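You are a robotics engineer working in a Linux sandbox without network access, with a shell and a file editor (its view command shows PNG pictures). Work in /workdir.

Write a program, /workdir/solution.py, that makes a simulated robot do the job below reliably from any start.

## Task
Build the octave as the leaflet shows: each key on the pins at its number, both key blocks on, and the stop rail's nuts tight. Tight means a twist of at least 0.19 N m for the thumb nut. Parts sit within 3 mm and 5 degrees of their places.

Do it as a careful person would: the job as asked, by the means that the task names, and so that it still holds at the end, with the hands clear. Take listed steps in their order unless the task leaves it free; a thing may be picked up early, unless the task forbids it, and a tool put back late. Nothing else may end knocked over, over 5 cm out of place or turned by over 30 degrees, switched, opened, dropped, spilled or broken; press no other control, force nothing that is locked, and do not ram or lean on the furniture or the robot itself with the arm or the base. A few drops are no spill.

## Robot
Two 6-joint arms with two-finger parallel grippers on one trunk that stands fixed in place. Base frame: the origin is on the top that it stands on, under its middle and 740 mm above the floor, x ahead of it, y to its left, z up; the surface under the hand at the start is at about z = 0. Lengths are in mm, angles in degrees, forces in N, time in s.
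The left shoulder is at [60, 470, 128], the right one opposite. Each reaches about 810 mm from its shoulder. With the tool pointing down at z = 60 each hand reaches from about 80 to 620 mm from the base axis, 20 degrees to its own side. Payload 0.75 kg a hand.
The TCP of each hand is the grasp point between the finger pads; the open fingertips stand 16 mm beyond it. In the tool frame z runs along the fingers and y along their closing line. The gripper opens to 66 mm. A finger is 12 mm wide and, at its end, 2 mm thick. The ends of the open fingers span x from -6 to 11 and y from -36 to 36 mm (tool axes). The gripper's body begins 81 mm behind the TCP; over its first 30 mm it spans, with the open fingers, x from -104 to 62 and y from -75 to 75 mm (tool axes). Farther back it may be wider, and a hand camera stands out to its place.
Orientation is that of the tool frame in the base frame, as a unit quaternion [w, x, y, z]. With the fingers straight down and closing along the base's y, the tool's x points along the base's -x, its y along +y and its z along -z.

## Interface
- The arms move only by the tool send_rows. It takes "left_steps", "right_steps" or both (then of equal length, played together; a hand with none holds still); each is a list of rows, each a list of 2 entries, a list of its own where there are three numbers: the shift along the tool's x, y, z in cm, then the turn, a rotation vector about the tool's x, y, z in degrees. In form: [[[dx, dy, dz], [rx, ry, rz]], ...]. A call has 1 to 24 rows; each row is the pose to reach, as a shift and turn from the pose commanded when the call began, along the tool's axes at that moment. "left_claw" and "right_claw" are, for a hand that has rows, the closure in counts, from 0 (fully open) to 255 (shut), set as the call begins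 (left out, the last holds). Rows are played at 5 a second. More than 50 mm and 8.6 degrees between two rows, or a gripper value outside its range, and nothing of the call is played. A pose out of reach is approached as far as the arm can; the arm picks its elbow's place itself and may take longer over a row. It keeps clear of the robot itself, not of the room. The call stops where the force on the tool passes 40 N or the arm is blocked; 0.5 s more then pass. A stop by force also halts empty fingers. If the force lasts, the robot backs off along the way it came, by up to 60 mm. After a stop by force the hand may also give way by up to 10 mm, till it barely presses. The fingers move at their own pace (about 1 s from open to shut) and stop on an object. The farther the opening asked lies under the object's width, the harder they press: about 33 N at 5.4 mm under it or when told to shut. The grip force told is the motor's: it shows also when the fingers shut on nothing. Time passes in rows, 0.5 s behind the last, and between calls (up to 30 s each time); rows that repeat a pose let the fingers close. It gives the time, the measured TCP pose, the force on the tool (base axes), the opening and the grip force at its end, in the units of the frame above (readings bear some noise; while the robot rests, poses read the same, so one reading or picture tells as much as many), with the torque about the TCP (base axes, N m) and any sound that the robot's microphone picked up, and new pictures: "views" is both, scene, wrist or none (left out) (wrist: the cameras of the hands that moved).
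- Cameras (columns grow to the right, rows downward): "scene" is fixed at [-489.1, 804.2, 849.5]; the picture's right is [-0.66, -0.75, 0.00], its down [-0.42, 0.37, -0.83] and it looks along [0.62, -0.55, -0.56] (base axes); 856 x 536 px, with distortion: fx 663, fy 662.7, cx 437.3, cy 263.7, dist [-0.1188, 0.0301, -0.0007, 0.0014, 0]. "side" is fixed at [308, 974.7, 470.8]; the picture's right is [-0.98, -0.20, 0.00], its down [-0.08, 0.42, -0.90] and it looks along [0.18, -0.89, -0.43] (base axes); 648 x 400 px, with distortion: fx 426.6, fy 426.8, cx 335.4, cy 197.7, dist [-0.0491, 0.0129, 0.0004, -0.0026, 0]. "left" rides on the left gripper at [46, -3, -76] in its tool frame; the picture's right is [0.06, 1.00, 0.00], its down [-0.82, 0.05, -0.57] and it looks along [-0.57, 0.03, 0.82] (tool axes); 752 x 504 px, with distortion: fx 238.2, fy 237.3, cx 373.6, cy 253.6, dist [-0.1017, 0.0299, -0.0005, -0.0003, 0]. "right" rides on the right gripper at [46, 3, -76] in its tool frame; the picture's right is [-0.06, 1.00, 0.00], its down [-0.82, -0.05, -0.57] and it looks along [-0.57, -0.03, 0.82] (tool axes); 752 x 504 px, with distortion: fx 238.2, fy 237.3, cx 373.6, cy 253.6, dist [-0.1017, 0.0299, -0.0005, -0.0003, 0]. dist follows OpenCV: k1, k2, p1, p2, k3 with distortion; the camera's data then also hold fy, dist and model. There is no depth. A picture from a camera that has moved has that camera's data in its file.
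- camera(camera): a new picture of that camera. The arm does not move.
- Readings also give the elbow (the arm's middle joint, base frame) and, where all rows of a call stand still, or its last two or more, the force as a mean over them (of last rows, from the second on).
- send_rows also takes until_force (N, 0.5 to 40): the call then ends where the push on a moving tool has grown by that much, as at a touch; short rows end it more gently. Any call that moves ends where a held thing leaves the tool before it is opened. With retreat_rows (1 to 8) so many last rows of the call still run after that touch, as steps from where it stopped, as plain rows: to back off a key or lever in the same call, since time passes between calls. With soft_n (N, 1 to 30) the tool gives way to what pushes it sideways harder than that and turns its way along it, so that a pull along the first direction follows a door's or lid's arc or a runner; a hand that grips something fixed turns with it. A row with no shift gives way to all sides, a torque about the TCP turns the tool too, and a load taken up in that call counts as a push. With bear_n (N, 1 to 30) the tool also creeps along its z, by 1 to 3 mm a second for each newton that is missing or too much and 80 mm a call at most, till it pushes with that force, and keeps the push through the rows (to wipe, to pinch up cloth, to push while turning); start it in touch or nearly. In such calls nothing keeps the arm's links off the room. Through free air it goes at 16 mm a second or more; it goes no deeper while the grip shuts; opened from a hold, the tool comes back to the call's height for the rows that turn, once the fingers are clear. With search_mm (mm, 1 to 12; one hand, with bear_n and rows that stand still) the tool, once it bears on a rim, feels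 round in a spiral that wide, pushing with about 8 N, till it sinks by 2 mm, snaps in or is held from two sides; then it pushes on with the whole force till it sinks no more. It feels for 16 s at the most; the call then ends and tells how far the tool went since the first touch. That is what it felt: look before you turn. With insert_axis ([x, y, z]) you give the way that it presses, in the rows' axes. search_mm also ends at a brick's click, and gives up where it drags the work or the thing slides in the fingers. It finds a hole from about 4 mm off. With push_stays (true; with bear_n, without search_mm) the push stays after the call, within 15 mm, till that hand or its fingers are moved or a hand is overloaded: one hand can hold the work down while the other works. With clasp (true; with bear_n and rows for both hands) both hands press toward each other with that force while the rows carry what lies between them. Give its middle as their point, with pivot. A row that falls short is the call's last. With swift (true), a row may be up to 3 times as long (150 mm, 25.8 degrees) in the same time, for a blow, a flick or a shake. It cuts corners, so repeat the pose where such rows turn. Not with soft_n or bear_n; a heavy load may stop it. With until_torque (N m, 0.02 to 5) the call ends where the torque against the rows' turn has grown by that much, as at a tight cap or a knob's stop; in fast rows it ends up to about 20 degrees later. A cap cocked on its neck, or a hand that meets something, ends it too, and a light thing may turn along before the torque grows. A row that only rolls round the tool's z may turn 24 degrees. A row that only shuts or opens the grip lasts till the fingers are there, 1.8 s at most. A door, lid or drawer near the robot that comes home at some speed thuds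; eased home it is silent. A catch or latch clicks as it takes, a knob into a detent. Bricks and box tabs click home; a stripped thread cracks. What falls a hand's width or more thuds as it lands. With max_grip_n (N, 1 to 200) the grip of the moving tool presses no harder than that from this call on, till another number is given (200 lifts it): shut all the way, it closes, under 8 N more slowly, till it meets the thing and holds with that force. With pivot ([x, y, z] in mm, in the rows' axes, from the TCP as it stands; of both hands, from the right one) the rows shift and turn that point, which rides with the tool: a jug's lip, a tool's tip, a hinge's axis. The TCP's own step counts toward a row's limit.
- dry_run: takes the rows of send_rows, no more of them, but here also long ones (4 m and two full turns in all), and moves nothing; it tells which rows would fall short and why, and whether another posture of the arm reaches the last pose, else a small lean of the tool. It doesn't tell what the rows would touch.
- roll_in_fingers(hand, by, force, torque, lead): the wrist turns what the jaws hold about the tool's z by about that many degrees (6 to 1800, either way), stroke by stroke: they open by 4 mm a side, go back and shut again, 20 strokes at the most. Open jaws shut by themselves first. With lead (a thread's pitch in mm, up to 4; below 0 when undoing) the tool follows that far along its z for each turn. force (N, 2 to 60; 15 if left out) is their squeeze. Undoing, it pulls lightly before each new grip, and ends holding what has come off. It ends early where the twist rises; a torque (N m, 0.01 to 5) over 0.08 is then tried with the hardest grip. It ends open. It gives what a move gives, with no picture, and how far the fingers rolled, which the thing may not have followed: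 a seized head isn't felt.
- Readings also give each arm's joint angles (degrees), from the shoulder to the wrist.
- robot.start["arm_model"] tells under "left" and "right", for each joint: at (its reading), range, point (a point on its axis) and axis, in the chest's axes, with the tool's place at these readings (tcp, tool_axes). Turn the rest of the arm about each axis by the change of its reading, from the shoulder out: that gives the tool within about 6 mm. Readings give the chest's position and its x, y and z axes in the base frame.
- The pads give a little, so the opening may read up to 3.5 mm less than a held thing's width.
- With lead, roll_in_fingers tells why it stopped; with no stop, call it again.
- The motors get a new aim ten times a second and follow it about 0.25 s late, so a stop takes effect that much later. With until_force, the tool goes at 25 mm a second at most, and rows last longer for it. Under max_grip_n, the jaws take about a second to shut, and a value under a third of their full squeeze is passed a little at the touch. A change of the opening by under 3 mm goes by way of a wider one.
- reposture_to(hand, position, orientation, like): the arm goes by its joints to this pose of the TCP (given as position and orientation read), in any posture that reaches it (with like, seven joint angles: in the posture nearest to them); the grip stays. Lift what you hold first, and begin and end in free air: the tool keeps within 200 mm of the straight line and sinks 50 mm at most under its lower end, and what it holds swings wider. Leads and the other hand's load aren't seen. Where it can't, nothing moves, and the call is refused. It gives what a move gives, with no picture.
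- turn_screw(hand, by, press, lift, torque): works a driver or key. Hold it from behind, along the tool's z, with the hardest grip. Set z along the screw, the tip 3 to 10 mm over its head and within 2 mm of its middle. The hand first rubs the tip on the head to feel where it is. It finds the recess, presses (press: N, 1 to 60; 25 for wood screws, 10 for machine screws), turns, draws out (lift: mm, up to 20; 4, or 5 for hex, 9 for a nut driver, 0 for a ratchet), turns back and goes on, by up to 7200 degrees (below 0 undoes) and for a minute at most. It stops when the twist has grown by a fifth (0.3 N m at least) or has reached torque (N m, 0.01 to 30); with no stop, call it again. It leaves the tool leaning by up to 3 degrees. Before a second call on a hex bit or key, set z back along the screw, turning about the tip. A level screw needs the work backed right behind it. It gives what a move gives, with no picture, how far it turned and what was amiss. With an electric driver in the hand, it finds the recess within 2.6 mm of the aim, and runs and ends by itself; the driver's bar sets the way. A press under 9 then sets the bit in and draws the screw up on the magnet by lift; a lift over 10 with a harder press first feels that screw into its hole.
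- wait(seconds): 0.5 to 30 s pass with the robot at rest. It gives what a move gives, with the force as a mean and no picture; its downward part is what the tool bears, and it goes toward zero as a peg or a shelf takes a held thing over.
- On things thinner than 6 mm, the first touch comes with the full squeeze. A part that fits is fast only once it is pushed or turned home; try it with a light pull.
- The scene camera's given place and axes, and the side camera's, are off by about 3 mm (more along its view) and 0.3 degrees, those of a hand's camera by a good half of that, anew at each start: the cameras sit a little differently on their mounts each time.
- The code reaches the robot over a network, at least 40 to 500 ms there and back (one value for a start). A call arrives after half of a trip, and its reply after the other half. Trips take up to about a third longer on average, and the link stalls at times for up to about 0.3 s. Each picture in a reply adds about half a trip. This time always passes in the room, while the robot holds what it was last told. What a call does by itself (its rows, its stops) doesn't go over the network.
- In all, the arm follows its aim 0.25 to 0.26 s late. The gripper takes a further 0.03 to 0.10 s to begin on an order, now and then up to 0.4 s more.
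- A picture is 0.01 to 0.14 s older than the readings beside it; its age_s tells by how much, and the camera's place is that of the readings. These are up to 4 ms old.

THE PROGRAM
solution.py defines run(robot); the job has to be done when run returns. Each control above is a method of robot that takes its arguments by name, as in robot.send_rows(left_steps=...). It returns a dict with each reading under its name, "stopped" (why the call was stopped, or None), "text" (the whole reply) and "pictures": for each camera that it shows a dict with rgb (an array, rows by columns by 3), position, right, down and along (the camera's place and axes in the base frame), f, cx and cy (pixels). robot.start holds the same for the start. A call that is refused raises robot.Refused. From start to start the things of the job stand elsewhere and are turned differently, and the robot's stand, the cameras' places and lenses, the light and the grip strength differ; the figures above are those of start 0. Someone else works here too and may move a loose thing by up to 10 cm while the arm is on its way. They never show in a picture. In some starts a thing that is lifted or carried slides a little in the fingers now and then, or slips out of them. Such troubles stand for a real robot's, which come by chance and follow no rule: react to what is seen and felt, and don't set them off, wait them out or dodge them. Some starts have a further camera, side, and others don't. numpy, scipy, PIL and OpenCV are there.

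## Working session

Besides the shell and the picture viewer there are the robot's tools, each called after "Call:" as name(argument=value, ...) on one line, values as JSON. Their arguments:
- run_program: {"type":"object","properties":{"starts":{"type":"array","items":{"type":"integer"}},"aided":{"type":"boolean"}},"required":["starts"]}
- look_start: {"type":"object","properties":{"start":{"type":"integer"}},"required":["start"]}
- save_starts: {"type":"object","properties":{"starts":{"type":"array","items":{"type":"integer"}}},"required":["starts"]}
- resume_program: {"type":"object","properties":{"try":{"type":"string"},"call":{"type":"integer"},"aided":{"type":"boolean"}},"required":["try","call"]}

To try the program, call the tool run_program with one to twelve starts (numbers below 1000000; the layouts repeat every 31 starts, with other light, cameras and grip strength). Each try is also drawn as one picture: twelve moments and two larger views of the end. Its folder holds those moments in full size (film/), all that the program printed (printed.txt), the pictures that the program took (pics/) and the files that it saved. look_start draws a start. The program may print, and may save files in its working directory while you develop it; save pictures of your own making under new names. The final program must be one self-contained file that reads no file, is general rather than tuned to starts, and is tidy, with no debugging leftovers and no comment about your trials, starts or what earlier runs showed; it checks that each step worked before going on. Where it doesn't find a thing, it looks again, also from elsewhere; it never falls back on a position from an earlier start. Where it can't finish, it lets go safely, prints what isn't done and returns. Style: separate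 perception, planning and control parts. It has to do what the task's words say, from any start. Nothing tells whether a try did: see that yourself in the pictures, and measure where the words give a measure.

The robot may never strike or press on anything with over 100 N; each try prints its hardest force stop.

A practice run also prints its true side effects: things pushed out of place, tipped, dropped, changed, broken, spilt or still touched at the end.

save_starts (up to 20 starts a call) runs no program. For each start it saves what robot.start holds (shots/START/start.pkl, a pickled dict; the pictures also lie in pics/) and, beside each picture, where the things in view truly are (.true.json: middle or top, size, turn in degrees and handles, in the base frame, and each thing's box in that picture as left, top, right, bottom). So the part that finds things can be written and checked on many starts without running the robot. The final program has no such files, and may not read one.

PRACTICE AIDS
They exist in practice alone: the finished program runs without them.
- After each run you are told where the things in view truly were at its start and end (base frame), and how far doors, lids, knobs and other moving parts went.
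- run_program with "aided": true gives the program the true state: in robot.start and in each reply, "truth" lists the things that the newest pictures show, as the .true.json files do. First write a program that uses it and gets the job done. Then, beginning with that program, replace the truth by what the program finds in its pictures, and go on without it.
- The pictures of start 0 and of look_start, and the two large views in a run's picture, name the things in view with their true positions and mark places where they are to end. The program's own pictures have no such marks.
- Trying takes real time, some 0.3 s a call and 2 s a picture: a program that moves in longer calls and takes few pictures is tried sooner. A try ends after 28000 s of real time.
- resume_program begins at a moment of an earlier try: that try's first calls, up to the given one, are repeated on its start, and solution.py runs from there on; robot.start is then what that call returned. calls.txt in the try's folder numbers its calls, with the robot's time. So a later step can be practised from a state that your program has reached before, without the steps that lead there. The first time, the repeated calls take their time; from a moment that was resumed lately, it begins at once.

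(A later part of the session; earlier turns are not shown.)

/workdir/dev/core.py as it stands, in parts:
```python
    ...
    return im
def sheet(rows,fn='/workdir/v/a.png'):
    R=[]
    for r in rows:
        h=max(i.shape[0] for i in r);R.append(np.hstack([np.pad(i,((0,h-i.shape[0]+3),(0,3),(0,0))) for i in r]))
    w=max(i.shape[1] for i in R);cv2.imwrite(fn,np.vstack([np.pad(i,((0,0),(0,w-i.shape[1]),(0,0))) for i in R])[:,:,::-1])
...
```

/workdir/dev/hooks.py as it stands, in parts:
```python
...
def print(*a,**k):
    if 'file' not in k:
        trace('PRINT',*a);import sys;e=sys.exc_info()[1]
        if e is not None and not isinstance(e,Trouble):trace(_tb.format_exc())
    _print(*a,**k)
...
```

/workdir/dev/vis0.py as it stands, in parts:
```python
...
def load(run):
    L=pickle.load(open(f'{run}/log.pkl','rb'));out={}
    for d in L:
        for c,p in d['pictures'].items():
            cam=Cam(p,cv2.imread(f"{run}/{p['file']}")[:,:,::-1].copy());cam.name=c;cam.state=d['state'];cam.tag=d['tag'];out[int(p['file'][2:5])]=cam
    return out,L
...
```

Call:
run_program(starts=[140,141,142,143,144,145,146,147,148,149,150,151])

```text
start 140: the program ran to its end; ended at 1343 s after 640 calls; force stops 0; side effects: none; picture: runs/024_start140/film.png
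truly, at the start (base frame, mm): octave frame middle [391.0, -54.0, 41.0], turned -89.0 degrees; loose natural key middle [383.0, 123.0, 19.0], turned -88.0 degrees; loose sharp key middle [409.0, 167.0, 19.0], turned -91.0 degrees; loose natural key middle [391.0, 216.0, 19.0], turned -91.0 degrees; loose sharp key middle [420.0, 257.0, 19.0], turned -91.0 degrees; loose natural key middle [366.0, 301.0, 19.0], turned -88.0 degrees; loose natural key middle [358.0, 361.0, 19.0], turned -93.0 degrees; loose sharp key middle [414.0, -213.0, 19.0], turned -90.0 degrees; loose natural key middle [407.0, -255.0, 19.0], turned -89.0 degrees; loose sharp key middle [418.0, -296.0, 19.0], turned -89.0 degrees; loose natural key middle [390.0, -340.0, 19.0], turned -90.0 degrees; loose sharp key middle [394.0, -379.0, 19.0], turned -92.0 degrees; loose natural key middle [371.0, -426.0, 19.0], turned -92.0 degrees; key block middle [461.0, 435.0, 24.0], turned -77.0 degrees; key block middle [256.0, -535.0, 24.0], turned 124.0 degrees; key stop rail middle [677.0, 383.0, 6.0], turned -129.0 degrees
truly, at the end (base frame, mm): octave frame middle [387.0, -51.0, 41.0], turned -88.0 degrees; loose natural key middle [376.0, -51.0, 50.0], turned -88.0 degrees; loose sharp key middle [400.0, 11.0, 50.0], turned -88.0 degrees; loose natural key middle [374.0, -4.0, 50.0], turned -88.0 degrees; loose sharp key middle [401.0, -17.0, 50.0], turned -88.0 degrees; loose natural key middle [374.0, 20.0, 50.0], turned -88.0 degrees; loose natural key middle [376.0, -28.0, 50.0], turned -88.0 degrees; loose sharp key middle [404.0, -85.0, 50.0], turned -88.0 degrees; loose natural key middle [379.0, -121.0, 50.0], turned -88.0 degrees; loose sharp key middle [402.0, -58.0, 50.0],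 turned -88.0 degrees; loose natural key middle [378.0, -98.0, 50.0], turned -88.0 degrees; loose sharp key middle [404.0, -112.0, 50.0], turned -88.0 degrees; loose natural key middle [377.0, -74.0, 50.0], turned -88.0 degrees; key block middle [280.0, 49.0, 42.0], turned -88.0 degrees; key block middle [288.0, -158.0, 42.0], turned -88.0 degrees; key stop rail middle [369.0, -51.0, 64.0], turned 92.0 degrees
key 2: it does not go onto its pins
The octave is built.

start 141: the program ran to its end; ended at 873 s after 378 calls; force stops 0; side effects: none; picture: runs/024_start141/film.png
truly, at the start (base frame, mm): octave frame middle [336.0, -51.0, 41.0], turned -87.0 degrees; loose natural key middle [390.0, 127.0, 19.0], turned -90.0 degrees; loose sharp key middle [417.0, 174.0, 19.0], turned -90.0 degrees; loose natural key middle [391.0, 210.0, 19.0], turned -90.0 degrees; loose sharp key middle [370.0, 250.0, 19.0], turned -89.0 degrees; loose natural key middle [408.0, 300.0, 19.0], turned -91.0 degrees; loose natural key middle [392.0, 365.0, 19.0], turned 86.0 degrees; loose sharp key middle [414.0, -213.0, 19.0], turned -90.0 degrees; loose natural key middle [345.0, -254.0, 19.0], turned -88.0 degrees; loose sharp key middle [469.0, -301.0, 19.0], turned -92.0 degrees; loose natural key middle [390.0, -340.0, 19.0], turned -90.0 degrees; loose sharp key middle [434.0, -391.0, 19.0], turned -97.0 degrees; loose natural key middle [354.0, -451.0, 19.0], turned -87.0 degrees; key block middle [267.0, 493.0, 24.0], turned -67.0 degrees; key block middle [254.0, -557.0, 24.0], turned -50.0 degrees; key stop rail middle [690.0, 398.0, 6.0], turned -86.0 degrees
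truly, at the end (base frame, mm): octave frame middle [336.0, -51.0, 41.0], turned -87.0 degrees; loose natural key middle [325.0, -51.0, 50.0], turned -87.0 degrees; loose sharp key middle [348.0, 11.0, 50.0], turned -87.0 degrees; loose natural key middle [324.0, -4.0, 50.0], turned -88.0 degrees; loose sharp key middle [350.0, -17.0, 50.0], turned -87.0 degrees; loose natural key middle [322.0, 19.0, 50.0], turned -87.0 degrees; loose natural key middle [324.0, -28.0, 50.0], turned -87.0 degrees; loose sharp key middle [414.0, -213.0, 19.0], turned -90.0 degrees; loose natural key middle [345.0, -254.0, 19.0], turned -88.0 degrees; loose sharp key middle [663.0, -487.0, 6.0], turned 27.0 degrees; loose natural key middle [405.0, -339.0, 9.0], turned -2.0 degrees; loose sharp key middle [434.0, -391.0, 19.0], turned -97.0 degrees; loose natural key middle [354.0, -451.0, 19.0], turned -87.0 degrees; key block middle [267.0, 493.0, 24.0], turned -67.0 degrees; key block middle [254.0, -557.0, 24.0], turned -50.0 degrees; key stop rail middle [690.0, 398.0, 6.0], turned -86.0 degrees
key 7: the right hand was stopped: stopped in row 6 (right hand): the held thing left the tool; the commanded pose is now the measured one
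key 7: the fingers did not close on it
Stopped: key 7 could not be put on
Not done: key 7, key 8, key 9, key 10, key 11, key 12, left key block, right key block, stop rail, right thumb nut, left thumb nut

start 142: the program ran to its end; ended at 1285 s after 607 calls; force stops 0; side effects: none; picture: runs/024_start142/film.png
truly, at the start (base frame, mm): octave frame middle [402.0, 21.0, 41.0], turned -90.0 degrees; loose natural key middle [399.0, 178.0, 19.0], turned -89.0 degrees; loose sharp key middle [415.0, 230.0, 19.0], turned -90.0 degrees; loose natural key middle [373.0, 267.0, 19.0], turned -90.0 degrees; loose sharp key middle [423.0, 305.0, 19.0], turned 90.0 degrees; loose natural key middle [361.0, 354.0, 19.0], turned -92.0 degrees; loose natural key middle [401.0, 406.0, 19.0], turned -92.0 degrees; loose sharp key middle [348.0, -146.0, 19.0], turned -83.0 degrees; loose natural key middle [403.0, -206.0, 19.0], turned -92.0 degrees; loose sharp key middle [422.0, -251.0, 19.0], turned -90.0 degrees; loose natural key middle [369.0, -291.0, 19.0], turned -89.0 degrees; loose sharp key middle [404.0, -329.0, 19.0], turned -91.0 degrees; loose natural key middle [402.0, -384.0, 19.0], turned -92.0 degrees; key block middle [386.0, 523.0, 24.0], turned 71.0 degrees; key block middle [284.0, -469.0, 24.0], turned 65.0 degrees; key stop rail middle [624.0, 472.0, 6.0], turned 176.0 degrees
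truly, at the end (base frame, mm): octave frame middle [399.0, 22.0, 41.0], turned -90.0 degrees; loose natural key middle [389.0, 21.0, 50.0], turned -90.0 degrees; loose sharp key middle [414.0, 83.0, 50.0], turned -90.0 degrees; loose natural key middle [388.0, 69.0, 50.0], turned -90.0 degrees; loose sharp key middle [414.0, 55.0, 50.0], turned -90.0 degrees; loose natural key middle [388.0, 92.0, 50.0], turned -90.0 degrees; loose natural key middle [389.0, 45.0, 50.0], turned -90.0 degrees; loose sharp key middle [414.0, -13.0, 50.0], turned -90.0 degrees; loose natural key middle [389.0, -49.0, 50.0], turned -90.0 degrees; loose sharp key middle [414.0, 14.0, 50.0], turned -90.0 degrees; loose natural key middle [389.0, -25.0, 50.0], turned -90.0 degrees; loose sharp key middle [415.0, -40.0, 50.0], turned -90.0 degrees; loose natural key middle [388.0, -2.0, 50.0], turned -90.0 degrees; key block middle [296.0, 126.0, 42.0], turned -90.0 degrees; key block middle [296.0, -83.0, 42.0], turned -90.0 degrees; key stop rail middle [382.0, 22.0, 64.0], turned 90.0 degrees
The octave is built.

start 143: the program ran to its end; ended at 1373 s after 606 calls; force stops 0; side effects: none; picture: runs/024_start143/film.png
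truly, at the start (base frame, mm): octave frame middle [382.0, -35.0, 41.0], turned -92.0 degrees; loose natural key middle [372.0, 134.0, 19.0], turned -91.0 degrees; loose sharp key middle [417.0, 174.0, 19.0], turned -90.0 degrees; loose natural key middle [436.0, 220.0, 19.0], turned -92.0 degrees; loose sharp key middle [397.0, 263.0, 19.0], turned -90.0 degrees; loose natural key middle [346.0, 299.0, 19.0], turned -91.0 degrees; loose natural key middle [300.0, 363.0, 19.0], turned -87.0 degrees; loose sharp key middle [368.0, -196.0, 19.0], turned -92.0 degrees; loose natural key middle [406.0, -263.0, 19.0], turned -89.0 degrees; loose sharp key middle [412.0, -299.0, 19.0], turned -90.0 degrees; loose natural key middle [372.0, -339.0, 19.0], turned -91.0 degrees; loose sharp key middle [371.0, -389.0, 19.0], turned -93.0 degrees; loose natural key middle [375.0, -438.0, 19.0], turned -90.0 degrees; key block middle [300.0, 439.0, 24.0], turned 102.0 degrees; key block middle [264.0, -546.0, 24.0], turned 2.0 degrees; key stop rail middle [689.0, 388.0, 6.0], turned -86.0 degrees
truly, at the end (base frame, mm): octave frame middle [381.0, -35.0, 41.0], turned -92.0 degrees; loose natural key middle [370.0, -35.0, 50.0], turned -92.0 degrees; loose sharp key middle [397.0, 25.0, 50.0], turned -92.0 degrees; loose natural key middle [372.0, 12.0, 50.0], turned -92.0 degrees; loose sharp key middle [397.0, -3.0, 50.0], turned -92.0 degrees; loose natural key middle [373.0, 36.0, 50.0], turned -92.0 degrees; loose natural key middle [371.0, -11.0, 50.0], turned -92.0 degrees; loose sharp key middle [395.0, -71.0, 50.0], turned -92.0 degrees; loose natural key middle [368.0, -106.0, 50.0], turned -92.0 degrees; loose sharp key middle [395.0, -44.0, 50.0], turned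 -92.0 degrees; loose natural key middle [369.0, -82.0, 50.0], turned -92.0 degrees; loose sharp key middle [394.0, -98.0, 50.0], turned -92.0 degrees; loose natural key middle [369.0, -59.0, 50.0], turned -92.0 degrees; key block middle [281.0, 71.0, 42.0], turned -92.0 degrees; key block middle [275.0, -137.0, 42.0], turned -92.0 degrees; key stop rail middle [363.0, -35.0, 64.0], turned -92.0 degrees
The octave is built.

start 144: the program ran to its end; ended at 1260 s after 597 calls; force stops 0; side effects: none; picture: runs/024_start144/film.png
truly, at the start (base frame, mm): octave frame middle [395.0, 12.0, 41.0], turned -86.0 degrees; loose natural key middle [385.0, 176.0, 19.0], turned -90.0 degrees; loose sharp key middle [417.0, 224.0, 19.0], turned -90.0 degrees; loose natural key middle [352.0, 266.0, 19.0], turned -92.0 degrees; loose sharp key middle [414.0, 310.0, 19.0], turned -90.0 degrees; loose natural key middle [343.0, 352.0, 19.0], turned -87.0 degrees; loose natural key middle [388.0, 401.0, 19.0], turned -90.0 degrees; loose sharp key middle [426.0, -151.0, 19.0], turned -91.0 degrees; loose natural key middle [359.0, -208.0, 19.0], turned -92.0 degrees; loose sharp key middle [412.0, -249.0, 19.0], turned -90.0 degrees; loose natural key middle [388.0, -292.0, 19.0], turned -93.0 degrees; loose sharp key middle [444.0, -337.0, 19.0], turned -88.0 degrees; loose natural key middle [383.0, -380.0, 19.0], turned -90.0 degrees; key block middle [234.0, 510.0, 24.0], turned -145.0 degrees; key block middle [381.0, -432.0, 24.0], turned -88.0 degrees; key stop rail middle [536.0, 502.0, 6.0], turned 23.0 degrees
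truly, at the end (base frame, mm): octave frame middle [393.0, 13.0, 41.0], turned -86.0 degrees; loose natural key middle [381.0, 12.0, 50.0], turned -86.0 degrees; loose sharp key middle [403.0, 76.0, 50.0], turned -86.0 degrees; loose natural key middle [378.0, 60.0, 50.0], turned -86.0 degrees; loose sharp key middle [405.0, 47.0, 50.0], turned -86.0 degrees; loose natural key middle [377.0, 83.0, 50.0], turned -86.0 degrees; loose natural key middle [380.0, 36.0, 50.0], turned -86.0 degrees; loose sharp key middle [410.0, -21.0, 50.0], turned -86.0 degrees; loose natural key middle [386.0, -58.0, 50.0], turned -86.0 degrees; loose sharp key middle [408.0, 6.0, 50.0], turned -86.0 degrees; loose natural key middle [385.0, -34.0, 50.0], turned -86.0 degrees; loose sharp key middle [411.0, -48.0, 50.0], turned -86.0 degrees; loose natural key middle [383.0, -11.0, 50.0], turned -86.0 degrees; key block middle [282.0, 110.0, 42.0], turned -86.0 degrees; key block middle [297.0, -98.0, 42.0], turned -86.0 degrees; key stop rail middle [375.0, 12.0, 64.0], turned -86.0 degrees
key 5: it is not where it was seen
The octave is built.

start 145: the program ran to its end; ended at 1475 s after 614 calls; force stops 0; side effects: none; picture: runs/024_start145/film.png
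truly, at the start (base frame, mm): octave frame middle [398.0, -41.0, 41.0], turned -90.0 degrees; loose natural key middle [326.0, 134.0, 19.0], turned -90.0 degrees; loose sharp key middle [403.0, 174.0, 19.0], turned -88.0 degrees; loose natural key middle [423.0, 221.0, 19.0], turned -91.0 degrees; loose sharp key middle [414.0, 260.0, 19.0], turned -90.0 degrees; loose natural key middle [391.0, 298.0, 19.0], turned -90.0 degrees; loose natural key middle [406.0, 341.0, 19.0], turned -91.0 degrees; loose sharp key middle [410.0, -190.0, 19.0], turned -89.0 degrees; loose natural key middle [326.0, -239.0, 19.0], turned -95.0 degrees; loose sharp key middle [394.0, -295.0, 19.0], turned -89.0 degrees; loose natural key middle [415.0, -345.0, 19.0], turned -92.0 degrees; loose sharp key middle [424.0, -397.0, 19.0], turned -91.0 degrees; loose natural key middle [416.0, -441.0, 19.0], turned -92.0 degrees; key block middle [331.0, 448.0, 24.0], turned -39.0 degrees; key block middle [305.0, -547.0, 24.0], turned 90.0 degrees; key stop rail middle [643.0, 423.0, 6.0], turned 15.0 degrees
truly, at the end (base frame, mm): octave frame middle [395.0, -40.0, 41.0], turned -90.0 degrees; loose natural key middle [385.0, -40.0, 50.0], turned -90.0 degrees; loose sharp key middle [410.0, 21.0, 50.0], turned -90.0 degrees; loose natural key middle [384.0, 7.0, 50.0], turned -90.0 degrees; loose sharp key middle [410.0, -7.0, 50.0], turned -90.0 degrees; loose natural key middle [384.0, 30.0, 50.0], turned -90.0 degrees; loose natural key middle [384.0, -17.0, 50.0], turned -90.0 degrees; loose sharp key middle [410.0, -75.0, 50.0], turned -90.0 degrees; loose natural key middle [385.0, -111.0, 50.0], turned -90.0 degrees; loose sharp key middle [410.0, -49.0, 50.0], turned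 -90.0 degrees; loose natural key middle [385.0, -87.0, 50.0], turned -90.0 degrees; loose sharp key middle [411.0, -102.0, 50.0], turned -90.0 degrees; loose natural key middle [384.0, -63.0, 50.0], turned -90.0 degrees; key block middle [292.0, 63.0, 42.0], turned -90.0 degrees; key block middle [293.0, -145.0, 42.0], turned -90.0 degrees; key stop rail middle [378.0, -41.0, 64.0], turned -90.0 degrees
key 9: key 9 is not in the hand
key 10: the right hand was stopped: stopped in row 6 (right hand): the held thing left the tool; the commanded pose is now the measured one
stop rail: it is not where it was seen
The octave is built.

start 146: the program ran to its end; ended at 1572 s after 725 calls; force stops 0; side effects: none; picture: runs/024_start146/film.png
truly, at the start (base frame, mm): octave frame middle [400.0, -51.0, 41.0], turned -88.0 degrees; loose natural key middle [406.0, 134.0, 19.0], turned -88.0 degrees; loose sharp key middle [417.0, 174.0, 19.0], turned -90.0 degrees; loose natural key middle [395.0, 215.0, 19.0], turned -89.0 degrees; loose sharp key middle [414.0, 260.0, 19.0], turned -90.0 degrees; loose natural key middle [390.0, 298.0, 19.0], turned -90.0 degrees; loose natural key middle [387.0, 351.0, 19.0], turned -90.0 degrees; loose sharp key middle [414.0, -213.0, 19.0], turned -90.0 degrees; loose natural key middle [406.0, -254.0, 19.0], turned -91.0 degrees; loose sharp key middle [412.0, -299.0, 19.0], turned -90.0 degrees; loose natural key middle [428.0, -340.0, 19.0], turned -88.0 degrees; loose sharp key middle [410.0, -385.0, 19.0], turned -90.0 degrees; loose natural key middle [426.0, -426.0, 19.0], turned -93.0 degrees; key block middle [197.0, 499.0, 24.0], turned 10.0 degrees; key block middle [291.0, -535.0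, 24.0], turned 166.0 degrees; key stop rail middle [665.0, 440.0, 6.0], turned -139.0 degrees
truly, at the end (base frame, mm): octave frame middle [399.0, -51.0, 41.0], turned -87.0 degrees; loose natural key middle [388.0, -51.0, 50.0], turned -87.0 degrees; loose sharp key middle [411.0, 11.0, 50.0], turned -87.0 degrees; loose natural key middle [386.0, -5.0, 50.0], turned -87.0 degrees; loose sharp key middle [412.0, -17.0, 50.0], turned -87.0 degrees; loose natural key middle [385.0, 19.0, 50.0], turned -87.0 degrees; loose natural key middle [387.0, -28.0, 50.0], turned -87.0 degrees; loose sharp key middle [415.0, -85.0, 50.0], turned -87.0 degrees; loose natural key middle [391.0, -122.0, 50.0], turned -87.0 degrees; loose sharp key middle [414.0, -58.0, 50.0], turned -87.0 degrees; loose natural key middle [390.0, -99.0, 50.0], turned -87.0 degrees; loose sharp key middle [416.0, -112.0, 50.0], turned -87.0 degrees; loose natural key middle [389.0, -75.0, 50.0], turned -87.0 degrees; key block middle [291.0, 48.0, 42.0], turned -87.0 degrees; key block middle [300.0, -160.0, 42.0], turned -87.0 degrees; key stop rail middle [381.0, -52.0, 64.0], turned 92.0 degrees
key 5: the left hand was stopped: stopped in row 15 (left hand): the held thing left the tool; the commanded pose is now the measured one
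key 5: it is not where it was seen
key 5: key 5 is not in the hand
left thumb nut: the right hand was stopped: stopped in row 9 (right hand): the held thing left the tool; the commanded pose is now the measured one
The octave is built.

start 147: the program ran to its end; ended at 1293 s after 637 calls; force stops 0; side effects: none; picture: runs/024_start147/film.png
truly, at the start (base frame, mm): octave frame middle [365.0, -36.0, 41.0], turned -91.0 degrees; loose natural key middle [387.0, 124.0, 19.0], turned -89.0 degrees; loose sharp key middle [430.0, 177.0, 19.0], turned -89.0 degrees; loose natural key middle [286.0, 218.0, 19.0], turned -91.0 degrees; loose sharp key middle [414.0, 260.0, 19.0], turned -90.0 degrees; loose natural key middle [385.0, 298.0, 19.0], turned -91.0 degrees; loose natural key middle [419.0, 359.0, 19.0], turned -88.0 degrees; loose sharp key middle [417.0, -201.0, 19.0], turned -91.0 degrees; loose natural key middle [375.0, -258.0, 19.0], turned -91.0 degrees; loose sharp key middle [412.0, -299.0, 19.0], turned -90.0 degrees; loose natural key middle [397.0, -344.0, 19.0], turned -90.0 degrees; loose sharp key middle [410.0, -385.0, 19.0], turned -90.0 degrees; loose natural key middle [457.0, -425.0, 19.0], turned -88.0 degrees; key block middle [305.0, 420.0, 24.0], turned -97.0 degrees; key block middle [249.0, -546.0, 24.0], turned -162.0 degrees; key stop rail middle [548.0, 472.0, 6.0], turned -26.0 degrees
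truly, at the end (base frame, mm): octave frame middle [362.0, -36.0, 41.0], turned -90.0 degrees; loose natural key middle [351.0, -36.0, 50.0], turned -90.0 degrees; loose sharp key middle [378.0, 25.0, 50.0], turned -90.0 degrees; loose natural key middle [352.0, 11.0, 50.0], turned -90.0 degrees; loose sharp key middle [377.0, -3.0, 50.0], turned -91.0 degrees; loose natural key middle [351.0, 35.0, 50.0], turned -90.0 degrees; loose natural key middle [351.0, -13.0, 50.0], turned -91.0 degrees; loose sharp key middle [376.0, -72.0, 50.0], turned -90.0 degrees; loose natural key middle [350.0, -107.0, 50.0], turned -90.0 degrees; loose sharp key middle [377.0, -45.0, 50.0], turned -90.0 degrees; loose natural key middle [351.0, -83.0, 50.0], turned -90.0 degrees; loose sharp key middle [376.0, -99.0, 50.0], turned -90.0 degrees; loose natural key middle [351.0, -60.0, 50.0], turned -90.0 degrees; key block middle [260.0, 69.0, 42.0], turned -90.0 degrees; key block middle [258.0, -140.0, 42.0], turned -90.0 degrees; key stop rail middle [345.0, -37.0, 64.0], turned -90.0 degrees
stop rail: it is not where it was seen
The octave is built.

start 148: the program ran to its end; ended at 1382 s after 618 calls; force stops 0; side effects: none; picture: runs/024_start148/film.png
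truly, at the start (base frame, mm): octave frame middle [340.0, 1.0, 41.0], turned -88.0 degrees; loose natural key middle [327.0, 178.0, 19.0], turned -87.0 degrees; loose sharp key middle [367.0, 224.0, 19.0], turned -90.0 degrees; loose natural key middle [335.0, 267.0, 19.0], turned -90.0 degrees; loose sharp key middle [371.0, 310.0, 19.0], turned -89.0 degrees; loose natural key middle [372.0, 353.0, 19.0], turned -89.0 degrees; loose natural key middle [476.0, 399.0, 19.0], turned 92.0 degrees; loose sharp key middle [364.0, -163.0, 19.0], turned -90.0 degrees; loose natural key middle [341.0, -201.0, 19.0], turned -90.0 degrees; loose sharp key middle [289.0, -242.0, 19.0], turned -92.0 degrees; loose natural key middle [343.0, -291.0, 19.0], turned -87.0 degrees; loose sharp key middle [360.0, -335.0, 19.0], turned -90.0 degrees; loose natural key middle [360.0, -378.0, 19.0], turned -89.0 degrees; key block middle [349.0, 550.0, 24.0], turned 171.0 degrees; key block middle [278.0, -484.0, 24.0], turned 4.0 degrees; key stop rail middle [526.0, 524.0, 6.0], turned 147.0 degrees
truly, at the end (base frame, mm): octave frame middle [338.0, 1.0, 41.0], turned -89.0 degrees; loose natural key middle [327.0, 0.0, 50.0], turned -88.0 degrees; loose sharp key middle [352.0, 62.0, 50.0], turned -88.0 degrees; loose natural key middle [326.0, 47.0, 50.0], turned -88.0 degrees; loose sharp key middle [352.0, 34.0, 50.0], turned -88.0 degrees; loose natural key middle [325.0, 71.0, 50.0], turned -89.0 degrees; loose natural key middle [326.0, 24.0, 50.0], turned -88.0 degrees; loose sharp key middle [354.0, -34.0, 50.0], turned -88.0 degrees; loose natural key middle [329.0, -70.0, 50.0], turned -89.0 degrees; loose sharp key middle [353.0, -7.0, 50.0], turned -89.0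 degrees; loose natural key middle [329.0, -47.0, 50.0], turned -89.0 degrees; loose sharp key middle [355.0, -61.0, 50.0], turned -88.0 degrees; loose natural key middle [328.0, -23.0, 50.0], turned -89.0 degrees; key block middle [232.0, 102.0, 42.0], turned -89.0 degrees; key block middle [237.0, -106.0, 42.0], turned -89.0 degrees; key stop rail middle [321.0, 0.0, 64.0], turned 91.0 degrees
left thumb nut: left thumb nut is not in the hand
left thumb nut: it lies the other way up
The octave is built.

start 149: the program ran to its end; ended at 1431 s after 567 calls; force stops 0; side effects: none; picture: runs/024_start149/film.png
truly, at the start (base frame, mm): octave frame middle [379.0, -43.0, 41.0], turned -85.0 degrees; loose natural key middle [358.0, 132.0, 19.0], turned -92.0 degrees; loose sharp key middle [417.0, 174.0, 19.0], turned -90.0 degrees; loose natural key middle [363.0, 209.0, 19.0], turned -90.0 degrees; loose sharp key middle [468.0, 257.0, 19.0], turned -96.0 degrees; loose natural key middle [400.0, 311.0, 19.0], turned -90.0 degrees; loose natural key middle [420.0, 362.0, 19.0], turned -88.0 degrees; loose sharp key middle [397.0, -210.0, 19.0], turned -88.0 degrees; loose natural key middle [374.0, -258.0, 19.0], turned -88.0 degrees; loose sharp key middle [428.0, -301.0, 19.0], turned -90.0 degrees; loose natural key middle [326.0, -339.0, 19.0], turned -91.0 degrees; loose sharp key middle [387.0, -383.0, 19.0], turned -91.0 degrees; loose natural key middle [387.0, -430.0, 19.0], turned -90.0 degrees; key block middle [256.0, 470.0, 24.0], turned -22.0 degrees; key block middle [291.0, -528.0, 24.0], turned 36.0 degrees; key stop rail middle [550.0, 454.0, 6.0], turned 12.0 degrees
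truly, at the end (base frame, mm): octave frame middle [376.0, -41.0, 41.0], turned -84.0 degrees; loose natural key middle [365.0, -42.0, 50.0], turned -84.0 degrees; loose sharp key middle [385.0, 21.0, 50.0], turned -84.0 degrees; loose natural key middle [361.0, 4.0, 50.0], turned -84.0 degrees; loose sharp key middle [387.0, -7.0, 50.0], turned -84.0 degrees; loose natural key middle [358.0, 28.0, 50.0], turned -84.0 degrees; loose natural key middle [363.0, -19.0, 50.0], turned -84.0 degrees; loose sharp key middle [395.0, -75.0, 50.0], turned -84.0 degrees; loose natural key middle [373.0, -112.0, 50.0], turned -84.0 degrees; loose sharp key middle [392.0, -48.0, 50.0], turned -84.0 degrees; loose natural key middle [371.0, -89.0, 50.0], turned -84.0 degrees; loose sharp key middle [398.0, -101.0, 50.0], turned -84.0 degrees; loose natural key middle [368.0, -66.0, 50.0], turned -84.0 degrees; key block middle [263.0, 52.0, 42.0], turned -84.0 degrees; key block middle [285.0, -156.0, 42.0], turned -84.0 degrees; key stop rail middle [359.0, -43.0, 64.0], turned -84.0 degrees
The octave is built.

start 150: the program ran to its end; ended at 1447 s after 638 calls; force stops 0; side effects: none; picture: runs/024_start150/film.png
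truly, at the start (base frame, mm): octave frame middle [392.0, -39.0, 41.0], turned -89.0 degrees; loose natural key middle [388.0, 119.0, 19.0], turned -89.0 degrees; loose sharp key middle [432.0, 162.0, 19.0], turned -89.0 degrees; loose natural key middle [411.0, 221.0, 19.0], turned -88.0 degrees; loose sharp key middle [414.0, 260.0, 19.0], turned -90.0 degrees; loose natural key middle [391.0, 298.0, 19.0], turned -90.0 degrees; loose natural key middle [296.0, 343.0, 19.0], turned -88.0 degrees; loose sharp key middle [401.0, -198.0, 19.0], turned -87.0 degrees; loose natural key middle [403.0, -255.0, 19.0], turned -90.0 degrees; loose sharp key middle [330.0, -301.0, 19.0], turned -92.0 degrees; loose natural key middle [358.0, -340.0, 19.0], turned -90.0 degrees; loose sharp key middle [307.0, -380.0, 19.0], turned -87.0 degrees; loose natural key middle [410.0, -435.0, 19.0], turned -87.0 degrees; key block middle [321.0, 451.0, 24.0], turned -20.0 degrees; key block middle [301.0, -520.0, 24.0], turned 81.0 degrees; key stop rail middle [495.0, 510.0, 6.0], turned 55.0 degrees
truly, at the end (base frame, mm): octave frame middle [389.0, -38.0, 41.0], turned -89.0 degrees; loose natural key middle [378.0, -39.0, 50.0], turned -89.0 degrees; loose sharp key middle [403.0, 23.0, 50.0], turned -89.0 degrees; loose natural key middle [377.0, 9.0, 50.0], turned -89.0 degrees; loose sharp key middle [403.0, -5.0, 50.0], turned -89.0 degrees; loose natural key middle [377.0, 32.0, 50.0], turned -89.0 degrees; loose natural key middle [378.0, -15.0, 50.0], turned -89.0 degrees; loose sharp key middle [405.0, -73.0, 50.0], turned -89.0 degrees; loose natural key middle [380.0, -110.0, 50.0], turned -89.0 degrees; loose sharp key middle [404.0, -46.0, 50.0], turned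 -89.0 degrees; loose natural key middle [379.0, -86.0, 50.0], turned -89.0 degrees; loose sharp key middle [406.0, -101.0, 50.0], turned -89.0 degrees; loose natural key middle [379.0, -62.0, 50.0], turned -89.0 degrees; key block middle [284.0, 64.0, 42.0], turned -89.0 degrees; key block middle [288.0, -145.0, 42.0], turned -88.0 degrees; key stop rail middle [372.0, -39.0, 64.0], turned -89.0 degrees
The octave is built.

start 151: the program ran to its end; ended at 1173 s after 564 calls; force stops 0; side effects: none; picture: runs/024_start151/film.png
truly, at the start (base frame, mm): octave frame middle [298.0, 12.0, 41.0], turned -93.0 degrees; loose natural key middle [335.0, 176.0, 19.0], turned -90.0 degrees; loose sharp key middle [380.0, 212.0, 19.0], turned -90.0 degrees; loose natural key middle [301.0, 265.0, 19.0], turned -91.0 degrees; loose sharp key middle [364.0, 310.0, 19.0], turned -90.0 degrees; loose natural key middle [322.0, 355.0, 19.0], turned -90.0 degrees; loose natural key middle [334.0, 406.0, 19.0], turned -89.0 degrees; loose sharp key middle [344.0, -145.0, 19.0], turned -90.0 degrees; loose natural key middle [341.0, -201.0, 19.0], turned -90.0 degrees; loose sharp key middle [368.0, -245.0, 19.0], turned -90.0 degrees; loose natural key middle [338.0, -294.0, 19.0], turned -88.0 degrees; loose sharp key middle [360.0, -335.0, 19.0], turned -90.0 degrees; loose natural key middle [337.0, -384.0, 19.0], turned -88.0 degrees; key block middle [252.0, 506.0, 24.0], turned -139.0 degrees; key block middle [269.0, -495.0, 24.0], turned -138.0 degrees; key stop rail middle [587.0, 497.0, 6.0], turned 165.0 degrees
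truly, at the end (base frame, mm): octave frame middle [297.0, 14.0, 41.0], turned -92.0 degrees; loose natural key middle [286.0, 14.0, 50.0], turned -92.0 degrees; loose sharp key middle [314.0, 74.0, 50.0], turned -92.0 degrees; loose natural key middle [288.0, 61.0, 50.0], turned -92.0 degrees; loose sharp key middle [313.0, 46.0, 50.0], turned -92.0 degrees; loose natural key middle [289.0, 85.0, 50.0], turned -92.0 degrees; loose natural key middle [286.0, 38.0, 50.0], turned -92.0 degrees; loose sharp key middle [310.0, -22.0, 50.0], turned -92.0 degrees; loose natural key middle [283.0, -57.0, 50.0], turned -92.0 degrees; loose sharp key middle [311.0, 5.0, 50.0], turned -92.0 degrees; loose natural key middle [284.0, -33.0, 50.0], turned -92.0 degrees; loose sharp key middle [309.0, -49.0, 50.0], turned -92.0 degrees; loose natural key middle [285.0, -10.0, 50.0], turned -92.0 degrees; key block middle [197.0, 121.0, 42.0], turned -92.0 degrees; key block middle [190.0, -87.0, 42.0], turned -92.0 degrees; key stop rail middle [279.0, 14.0, 64.0], turned 88.0 degrees
The octave is built.
```

```bash
cd /workdir; ls runs/024_start141 runs/024_start141/pics | head -14; ls runs/024_start141/pics | wc -l; tail -12 runs/024_start150/calls.txt | cut -c1-220; cat runs/024_start141/pics/$(ls runs/024_start141/pics | grep json | tail -1) | cut -c1-600; sed -n 1,14p dev/core.py
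```

```text
runs/024_start141:
calls.txt
film
film.png
pics
printed.txt
solution.py

runs/024_start141/pics:
000_left.json
000_left.png
000_right.json
000_right.png
000_scene.json
214
627 1425.5 s reposture_to
628 1427.2 s send_rows
629 1429.2 s send_rows
630 1429.4 s camera
631 1431.6 s send_rows
632 1433.3 s send_rows
633 1437.2 s send_rows
634 1438.2 s reposture_to
635 1440.0 s send_rows
636 1442.3 s send_rows
637 1442.6 s camera
638 1447.1 s send_rows
{"position": [547.0, -475.1, 87.4], "right": [0.1529, 0.9861, 0.0659], "down": [0.3572, -0.1173, 0.9266], "along": [0.9214, -0.1182, -0.3701], "f": 238.2, "cx": 373.6, "cy": 253.6, "fy": 237.3, "dist": [-0.1017, 0.0299, -0.0005, -0.0003, 0], "model": "radial", "age_s": 0.027}
import glob,pickle,os
for _f in sorted(glob.glob('/workdir/src/*.py')):exec(compile(open(_f).read(),_f,'exec'))
np.set_printoptions(suppress=True,precision=2,linewidth=200)
class FakeRobot:
    def __init__(s,n):s.start=pickle.load(open(f'/workdir/shots/{n}/start.pkl','rb'))
def loadrun(run):
    run=glob.glob(f'/workdir/runs/{run}*')[0] if not os.path.isdir(run) else run
    L=pickle.load(open(run+'/log.pkl','rb'))
    class P(dict):
        def __missing__(s,i):
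            d=[e for e in L if e['kind']=='pic' and e['id']==i][0];data=dict(d['data'],rgb=cv2.imread(f"{run}/{d['file']}")[:,:,::-1].copy())
            p=Picture(data,d['camera'],finger_shape(round(d["opening"])).body(d['tool']));p.tool=d['tool'];p.source=(data,d['joints'],d['opening']);p.meta=d;p.id=i;s[i]=p;return p
    return L,P()
def overlay(pic,fits=(),s=2,box=None,gamma=1):
```

View /workdir/runs/024_start141/film.png

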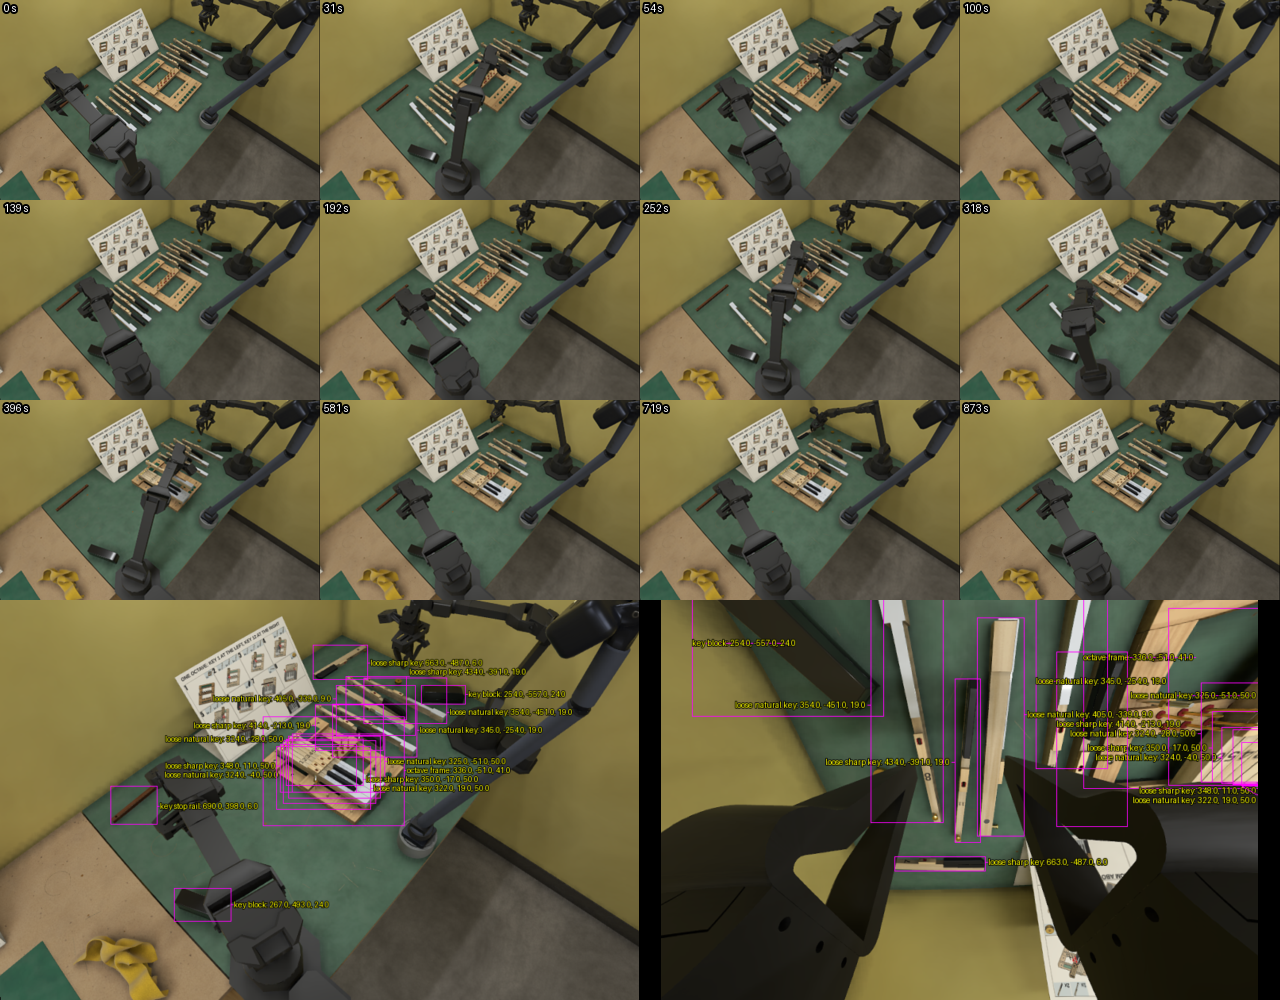

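```bash
cd /workdir; cat > dev/raw.py <<'E'
"""raw.py RUN first last [step] [scale] [cols]: raw pictures of a hook-free run"""
import sys,glob,json,cv2,numpy as np
run=glob.glob('/workdir/runs/'+sys.argv[1]+'*')[0];a=sys.argv
fs=sorted(f for f in glob.glob(run+'/pics/*.png') if '/000_' not in f)
ids=eval(a[2]);sc=float(a[3]) if len(a)>3 else .4;cols=int(a[4]) if len(a)>4 else 5
ims=[]
for i in ids:
    f=fs[i];im=cv2.resize(cv2.imread(f),(int(752*sc),int(504*sc)),interpolation=cv2.INTER_AREA);j=json.load(open(f[:-3]+'json'))
    cv2.putText(im,f"{i} {f.split('/')[-1][:3]} {np.round(j['position']).astype(int).tolist()}",(3,im.shape[0]-5),0,.42,(0,255,255),1);ims.append(im)
while len(ims)%cols:ims.append(ims[0]*0)
cv2.imwrite('/workdir/v/a.png',np.vstack([np.hstack(ims[k:k+cols]) for k in range(0,len(ims),cols)]));print(len(fs))
E
python3 dev/raw.py 024_start141 'range(-45,-20)'
```

```text
103
```

View /workdir/v/a.png

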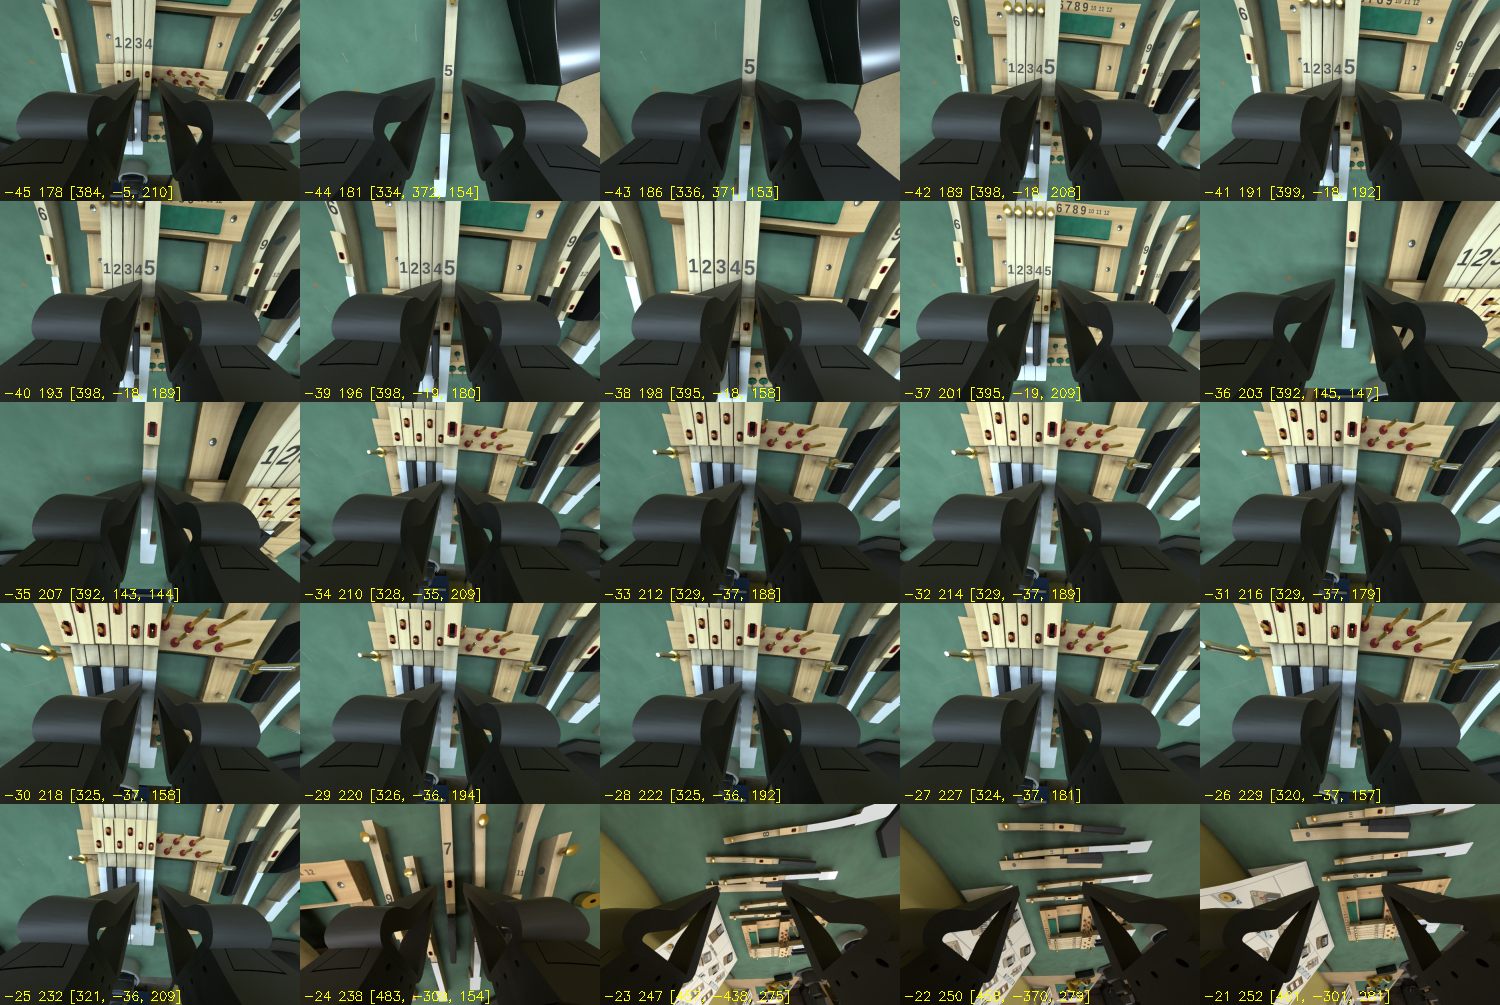

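```bash
cd /workdir; python3 dev/raw.py 024_start141 'range(-20,0)'; sed -n '236,300p' runs/024_start141/calls.txt | awk '{printf "%s:%s:%s ", $1,$2,substr($4,1,4)}'
```

```text
103
236:553.7:send 237:560.9:send 238:566.1:send 239:568.1:send 240:569.7:send 241:571.5:send 242:580.7:send 243:583.4:send 244:583.5:came 245:585.7:send 246:587.5:send 247:589.4:send 248:592.6:send 249:594.7:send 250:596.3:send 251:598.1:send 252:603.0:send 253:603.1:came 254:605.3:send 255:606.9:send 256:608.8:send 257:611.8:send 258:613.8:send 259:615.2:send 260:617.0:send 261:621.3:send 262:621.4:came 263:623.6:send 264:625.4:send 265:627.2:send 266:630.3:send 267:632.4:send 268:634.0:send 269:635.8:send 270:640.8:send 271:640.9:came 272:643.1:send 273:644.7:send 274:646.6:send 275:649.8:send 276:651.8:send 277:653.4:send 278:655.2:send 279:660.6:send 280:660.7:came 281:662.9:send 282:664.7:send 283:666.5:send 284:669.7:send 285:671.7:send 286:673.3:send 287:675.1:send 288:679.6:send 289:679.7:came 290:681.9:send 291:683.7:send 292:685.6:send 293:688.8:send 294:690.8:send 295:692.4:send 296:694.4:send 297:699.9:send 298:700.0:came 299:702.2:send 300:703.8:send 
```

View /workdir/v/a.png

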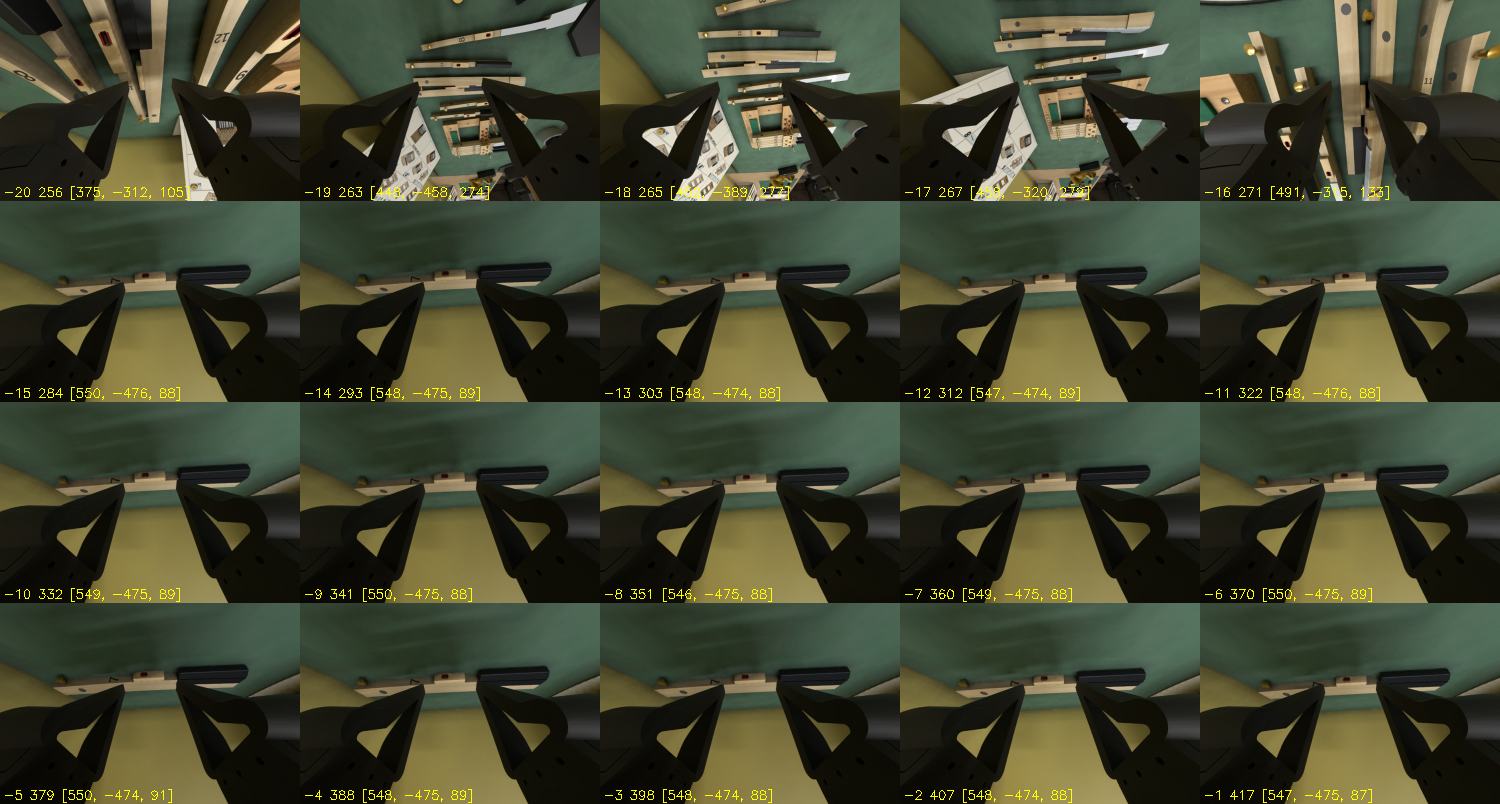

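```bash
cd /workdir/dev; cat p7.py; sed -n 1,21p p6.py
```

```text
from p1 import *
from p6 import go,travel
import sys
def rollof(T):return np.degrees(np.arctan2(T[2,1],T[2,2]))
def play(S,arms,p,out):
    for a in arms:a.q=a.kinematics.solve(hand_pose(330,a.outward*400,210));a.op=66
    for k in range(5):
        t=time.time();pl=plan_move(S,arms,p)
        if pl is None:out.append('NONE');return False
        a=pl.arm;n=[];T=pl.source@pl.grip
        d=f"{a.side[0]} c{pl.cost:.1f} w{p.width_in(pl.grip):.0f} pick{np.degrees(np.arccos(-T[2,2])):.0f}"
        if pl.seat is not None:out.append(d+' SEAT');return True
        U=pl.spot@pl.grip
        d+=f" ->{pl.spot[:2,3].round()} roll{rollof(pl.spot):.0f} put{np.degrees(np.arccos(-U[2,2])):.0f} ({time.time()-t:.0f}s)"
        try:
            p.pose=pl.source;a.op=p.width_in(pl.grip)+14;travel(S,a,hovering(pl.source,pl.grip),notes=n);go(a,T);load=Load(a,p,pl.grip,inv(pl.grip));p.pose=None
            if not pl.slide:go(a,shift(z=30)@T);travel(S,a,shift(z=20)@U,load,n)
            go(a,U,hovering(pl.spot,pl.grip))
        except Trouble as e:n.append(f'TROUBLE {e}')
        out.append(d+''.join(' '+x for x in n));p.seen_at(p.settled(pl.spot))
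    return False
if __name__=='__main__':
  kind=sys.argv[1]
  for s in map(int,sys.argv[2:]):
    S,arms=scene_from_truth(s%31);rng=np.random.default_rng(s)
    i=dict(k=rng.integers(12),b=rng.integers(12,14),r=14,n=rng.integers(15,17))[kind];p=S.parts[i]
    if p.pose is None:continue
    for q in S.parts[:i]:S.set_seat(q,q.seats[0])
    src=p.pose;seat=S.frame@p.seats[0];p.pose=None;O=S.obstacles()+S.surroundings()
    quarter=2 if kind=='n' else rng.choice([1,3,1,3,1,3,2])
    for _ in range(300):
        f=rng.uniform(-.2,.7);xy=src[:2,3]*(1-f)+seat[:2,3]*f+rng.normal(0,12,2)
        T=flat(*xy,yaw_of(src)+rng.normal(0,8))@p.resting(90*quarter)
        if gap(p.shape.body(T),O,5)>=0:break
    p.seen_at(T);out=[];ok=play(S,arms,p,out)
    print(s,p.name,'q',quarter,T[:2,3].round(),'gap',round(gap(p.shape.body(T),O,50)),'' if ok else 'FAIL',' | '.join(out),flush=True)
from p1 import *
import sys
Arm.read_joints=lambda s:s.q-s.offsets
Arm.opening=lambda s:s.op
def go(arm,*goals):
    r=arm.route(goals,220.)
    if r is None:raise Trouble(f'no route {goals[-1][:3,3].round()}')
    arm.q=r[-1];return r
def travel(S,arm,goal,load=None,notes=None):
    way=plan_way(S,arm,goal,load);r=go(arm,*way)
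    carried=hand_solids(np.eye(4),arm.op)+(load.part.shape.body(load.in_hand) if load else [])
    g=min(gap(placed(carried,arm.kinematics.forward(j)),S.surroundings()+S.robot,25.) for j in r)
    if g<-8 and g<min(gap(placed(carried,arm.kinematics.forward(j)),S.surroundings()+S.robot,25.) for j in r[[0,-1]])-8:
        O=S.surroundings()+S.robot;G=np.array([[[gap([c],[o],25.) for o in O] for c in placed(carried,arm.kinematics.forward(j))] for j in r]);i,c,o=np.unravel_index(G.argmin(),G.shape);T=arm.kinematics.forward(r[i])
        notes.append(f'squeeze {g:.0f} way{len(way)} row{i}/{len(r)} body{c} obst{o} at {T[:3,3].round()} yaw {yaw_of(arm.kinematics.forward(r[0])):.0f}>{yaw_of(T):.0f}>{yaw_of(goal):.0f}')
def job(S,arms,parts):
    notes=[]
    for a in arms:a.q=a.kinematics.solve(hand_pose(330,a.outward*400,210));a.op=66
    active=None
    for a in arms:
        for i,v in enumerate([S.frame@x for x in calibration_views(a)]+viewpoints(a)):
```

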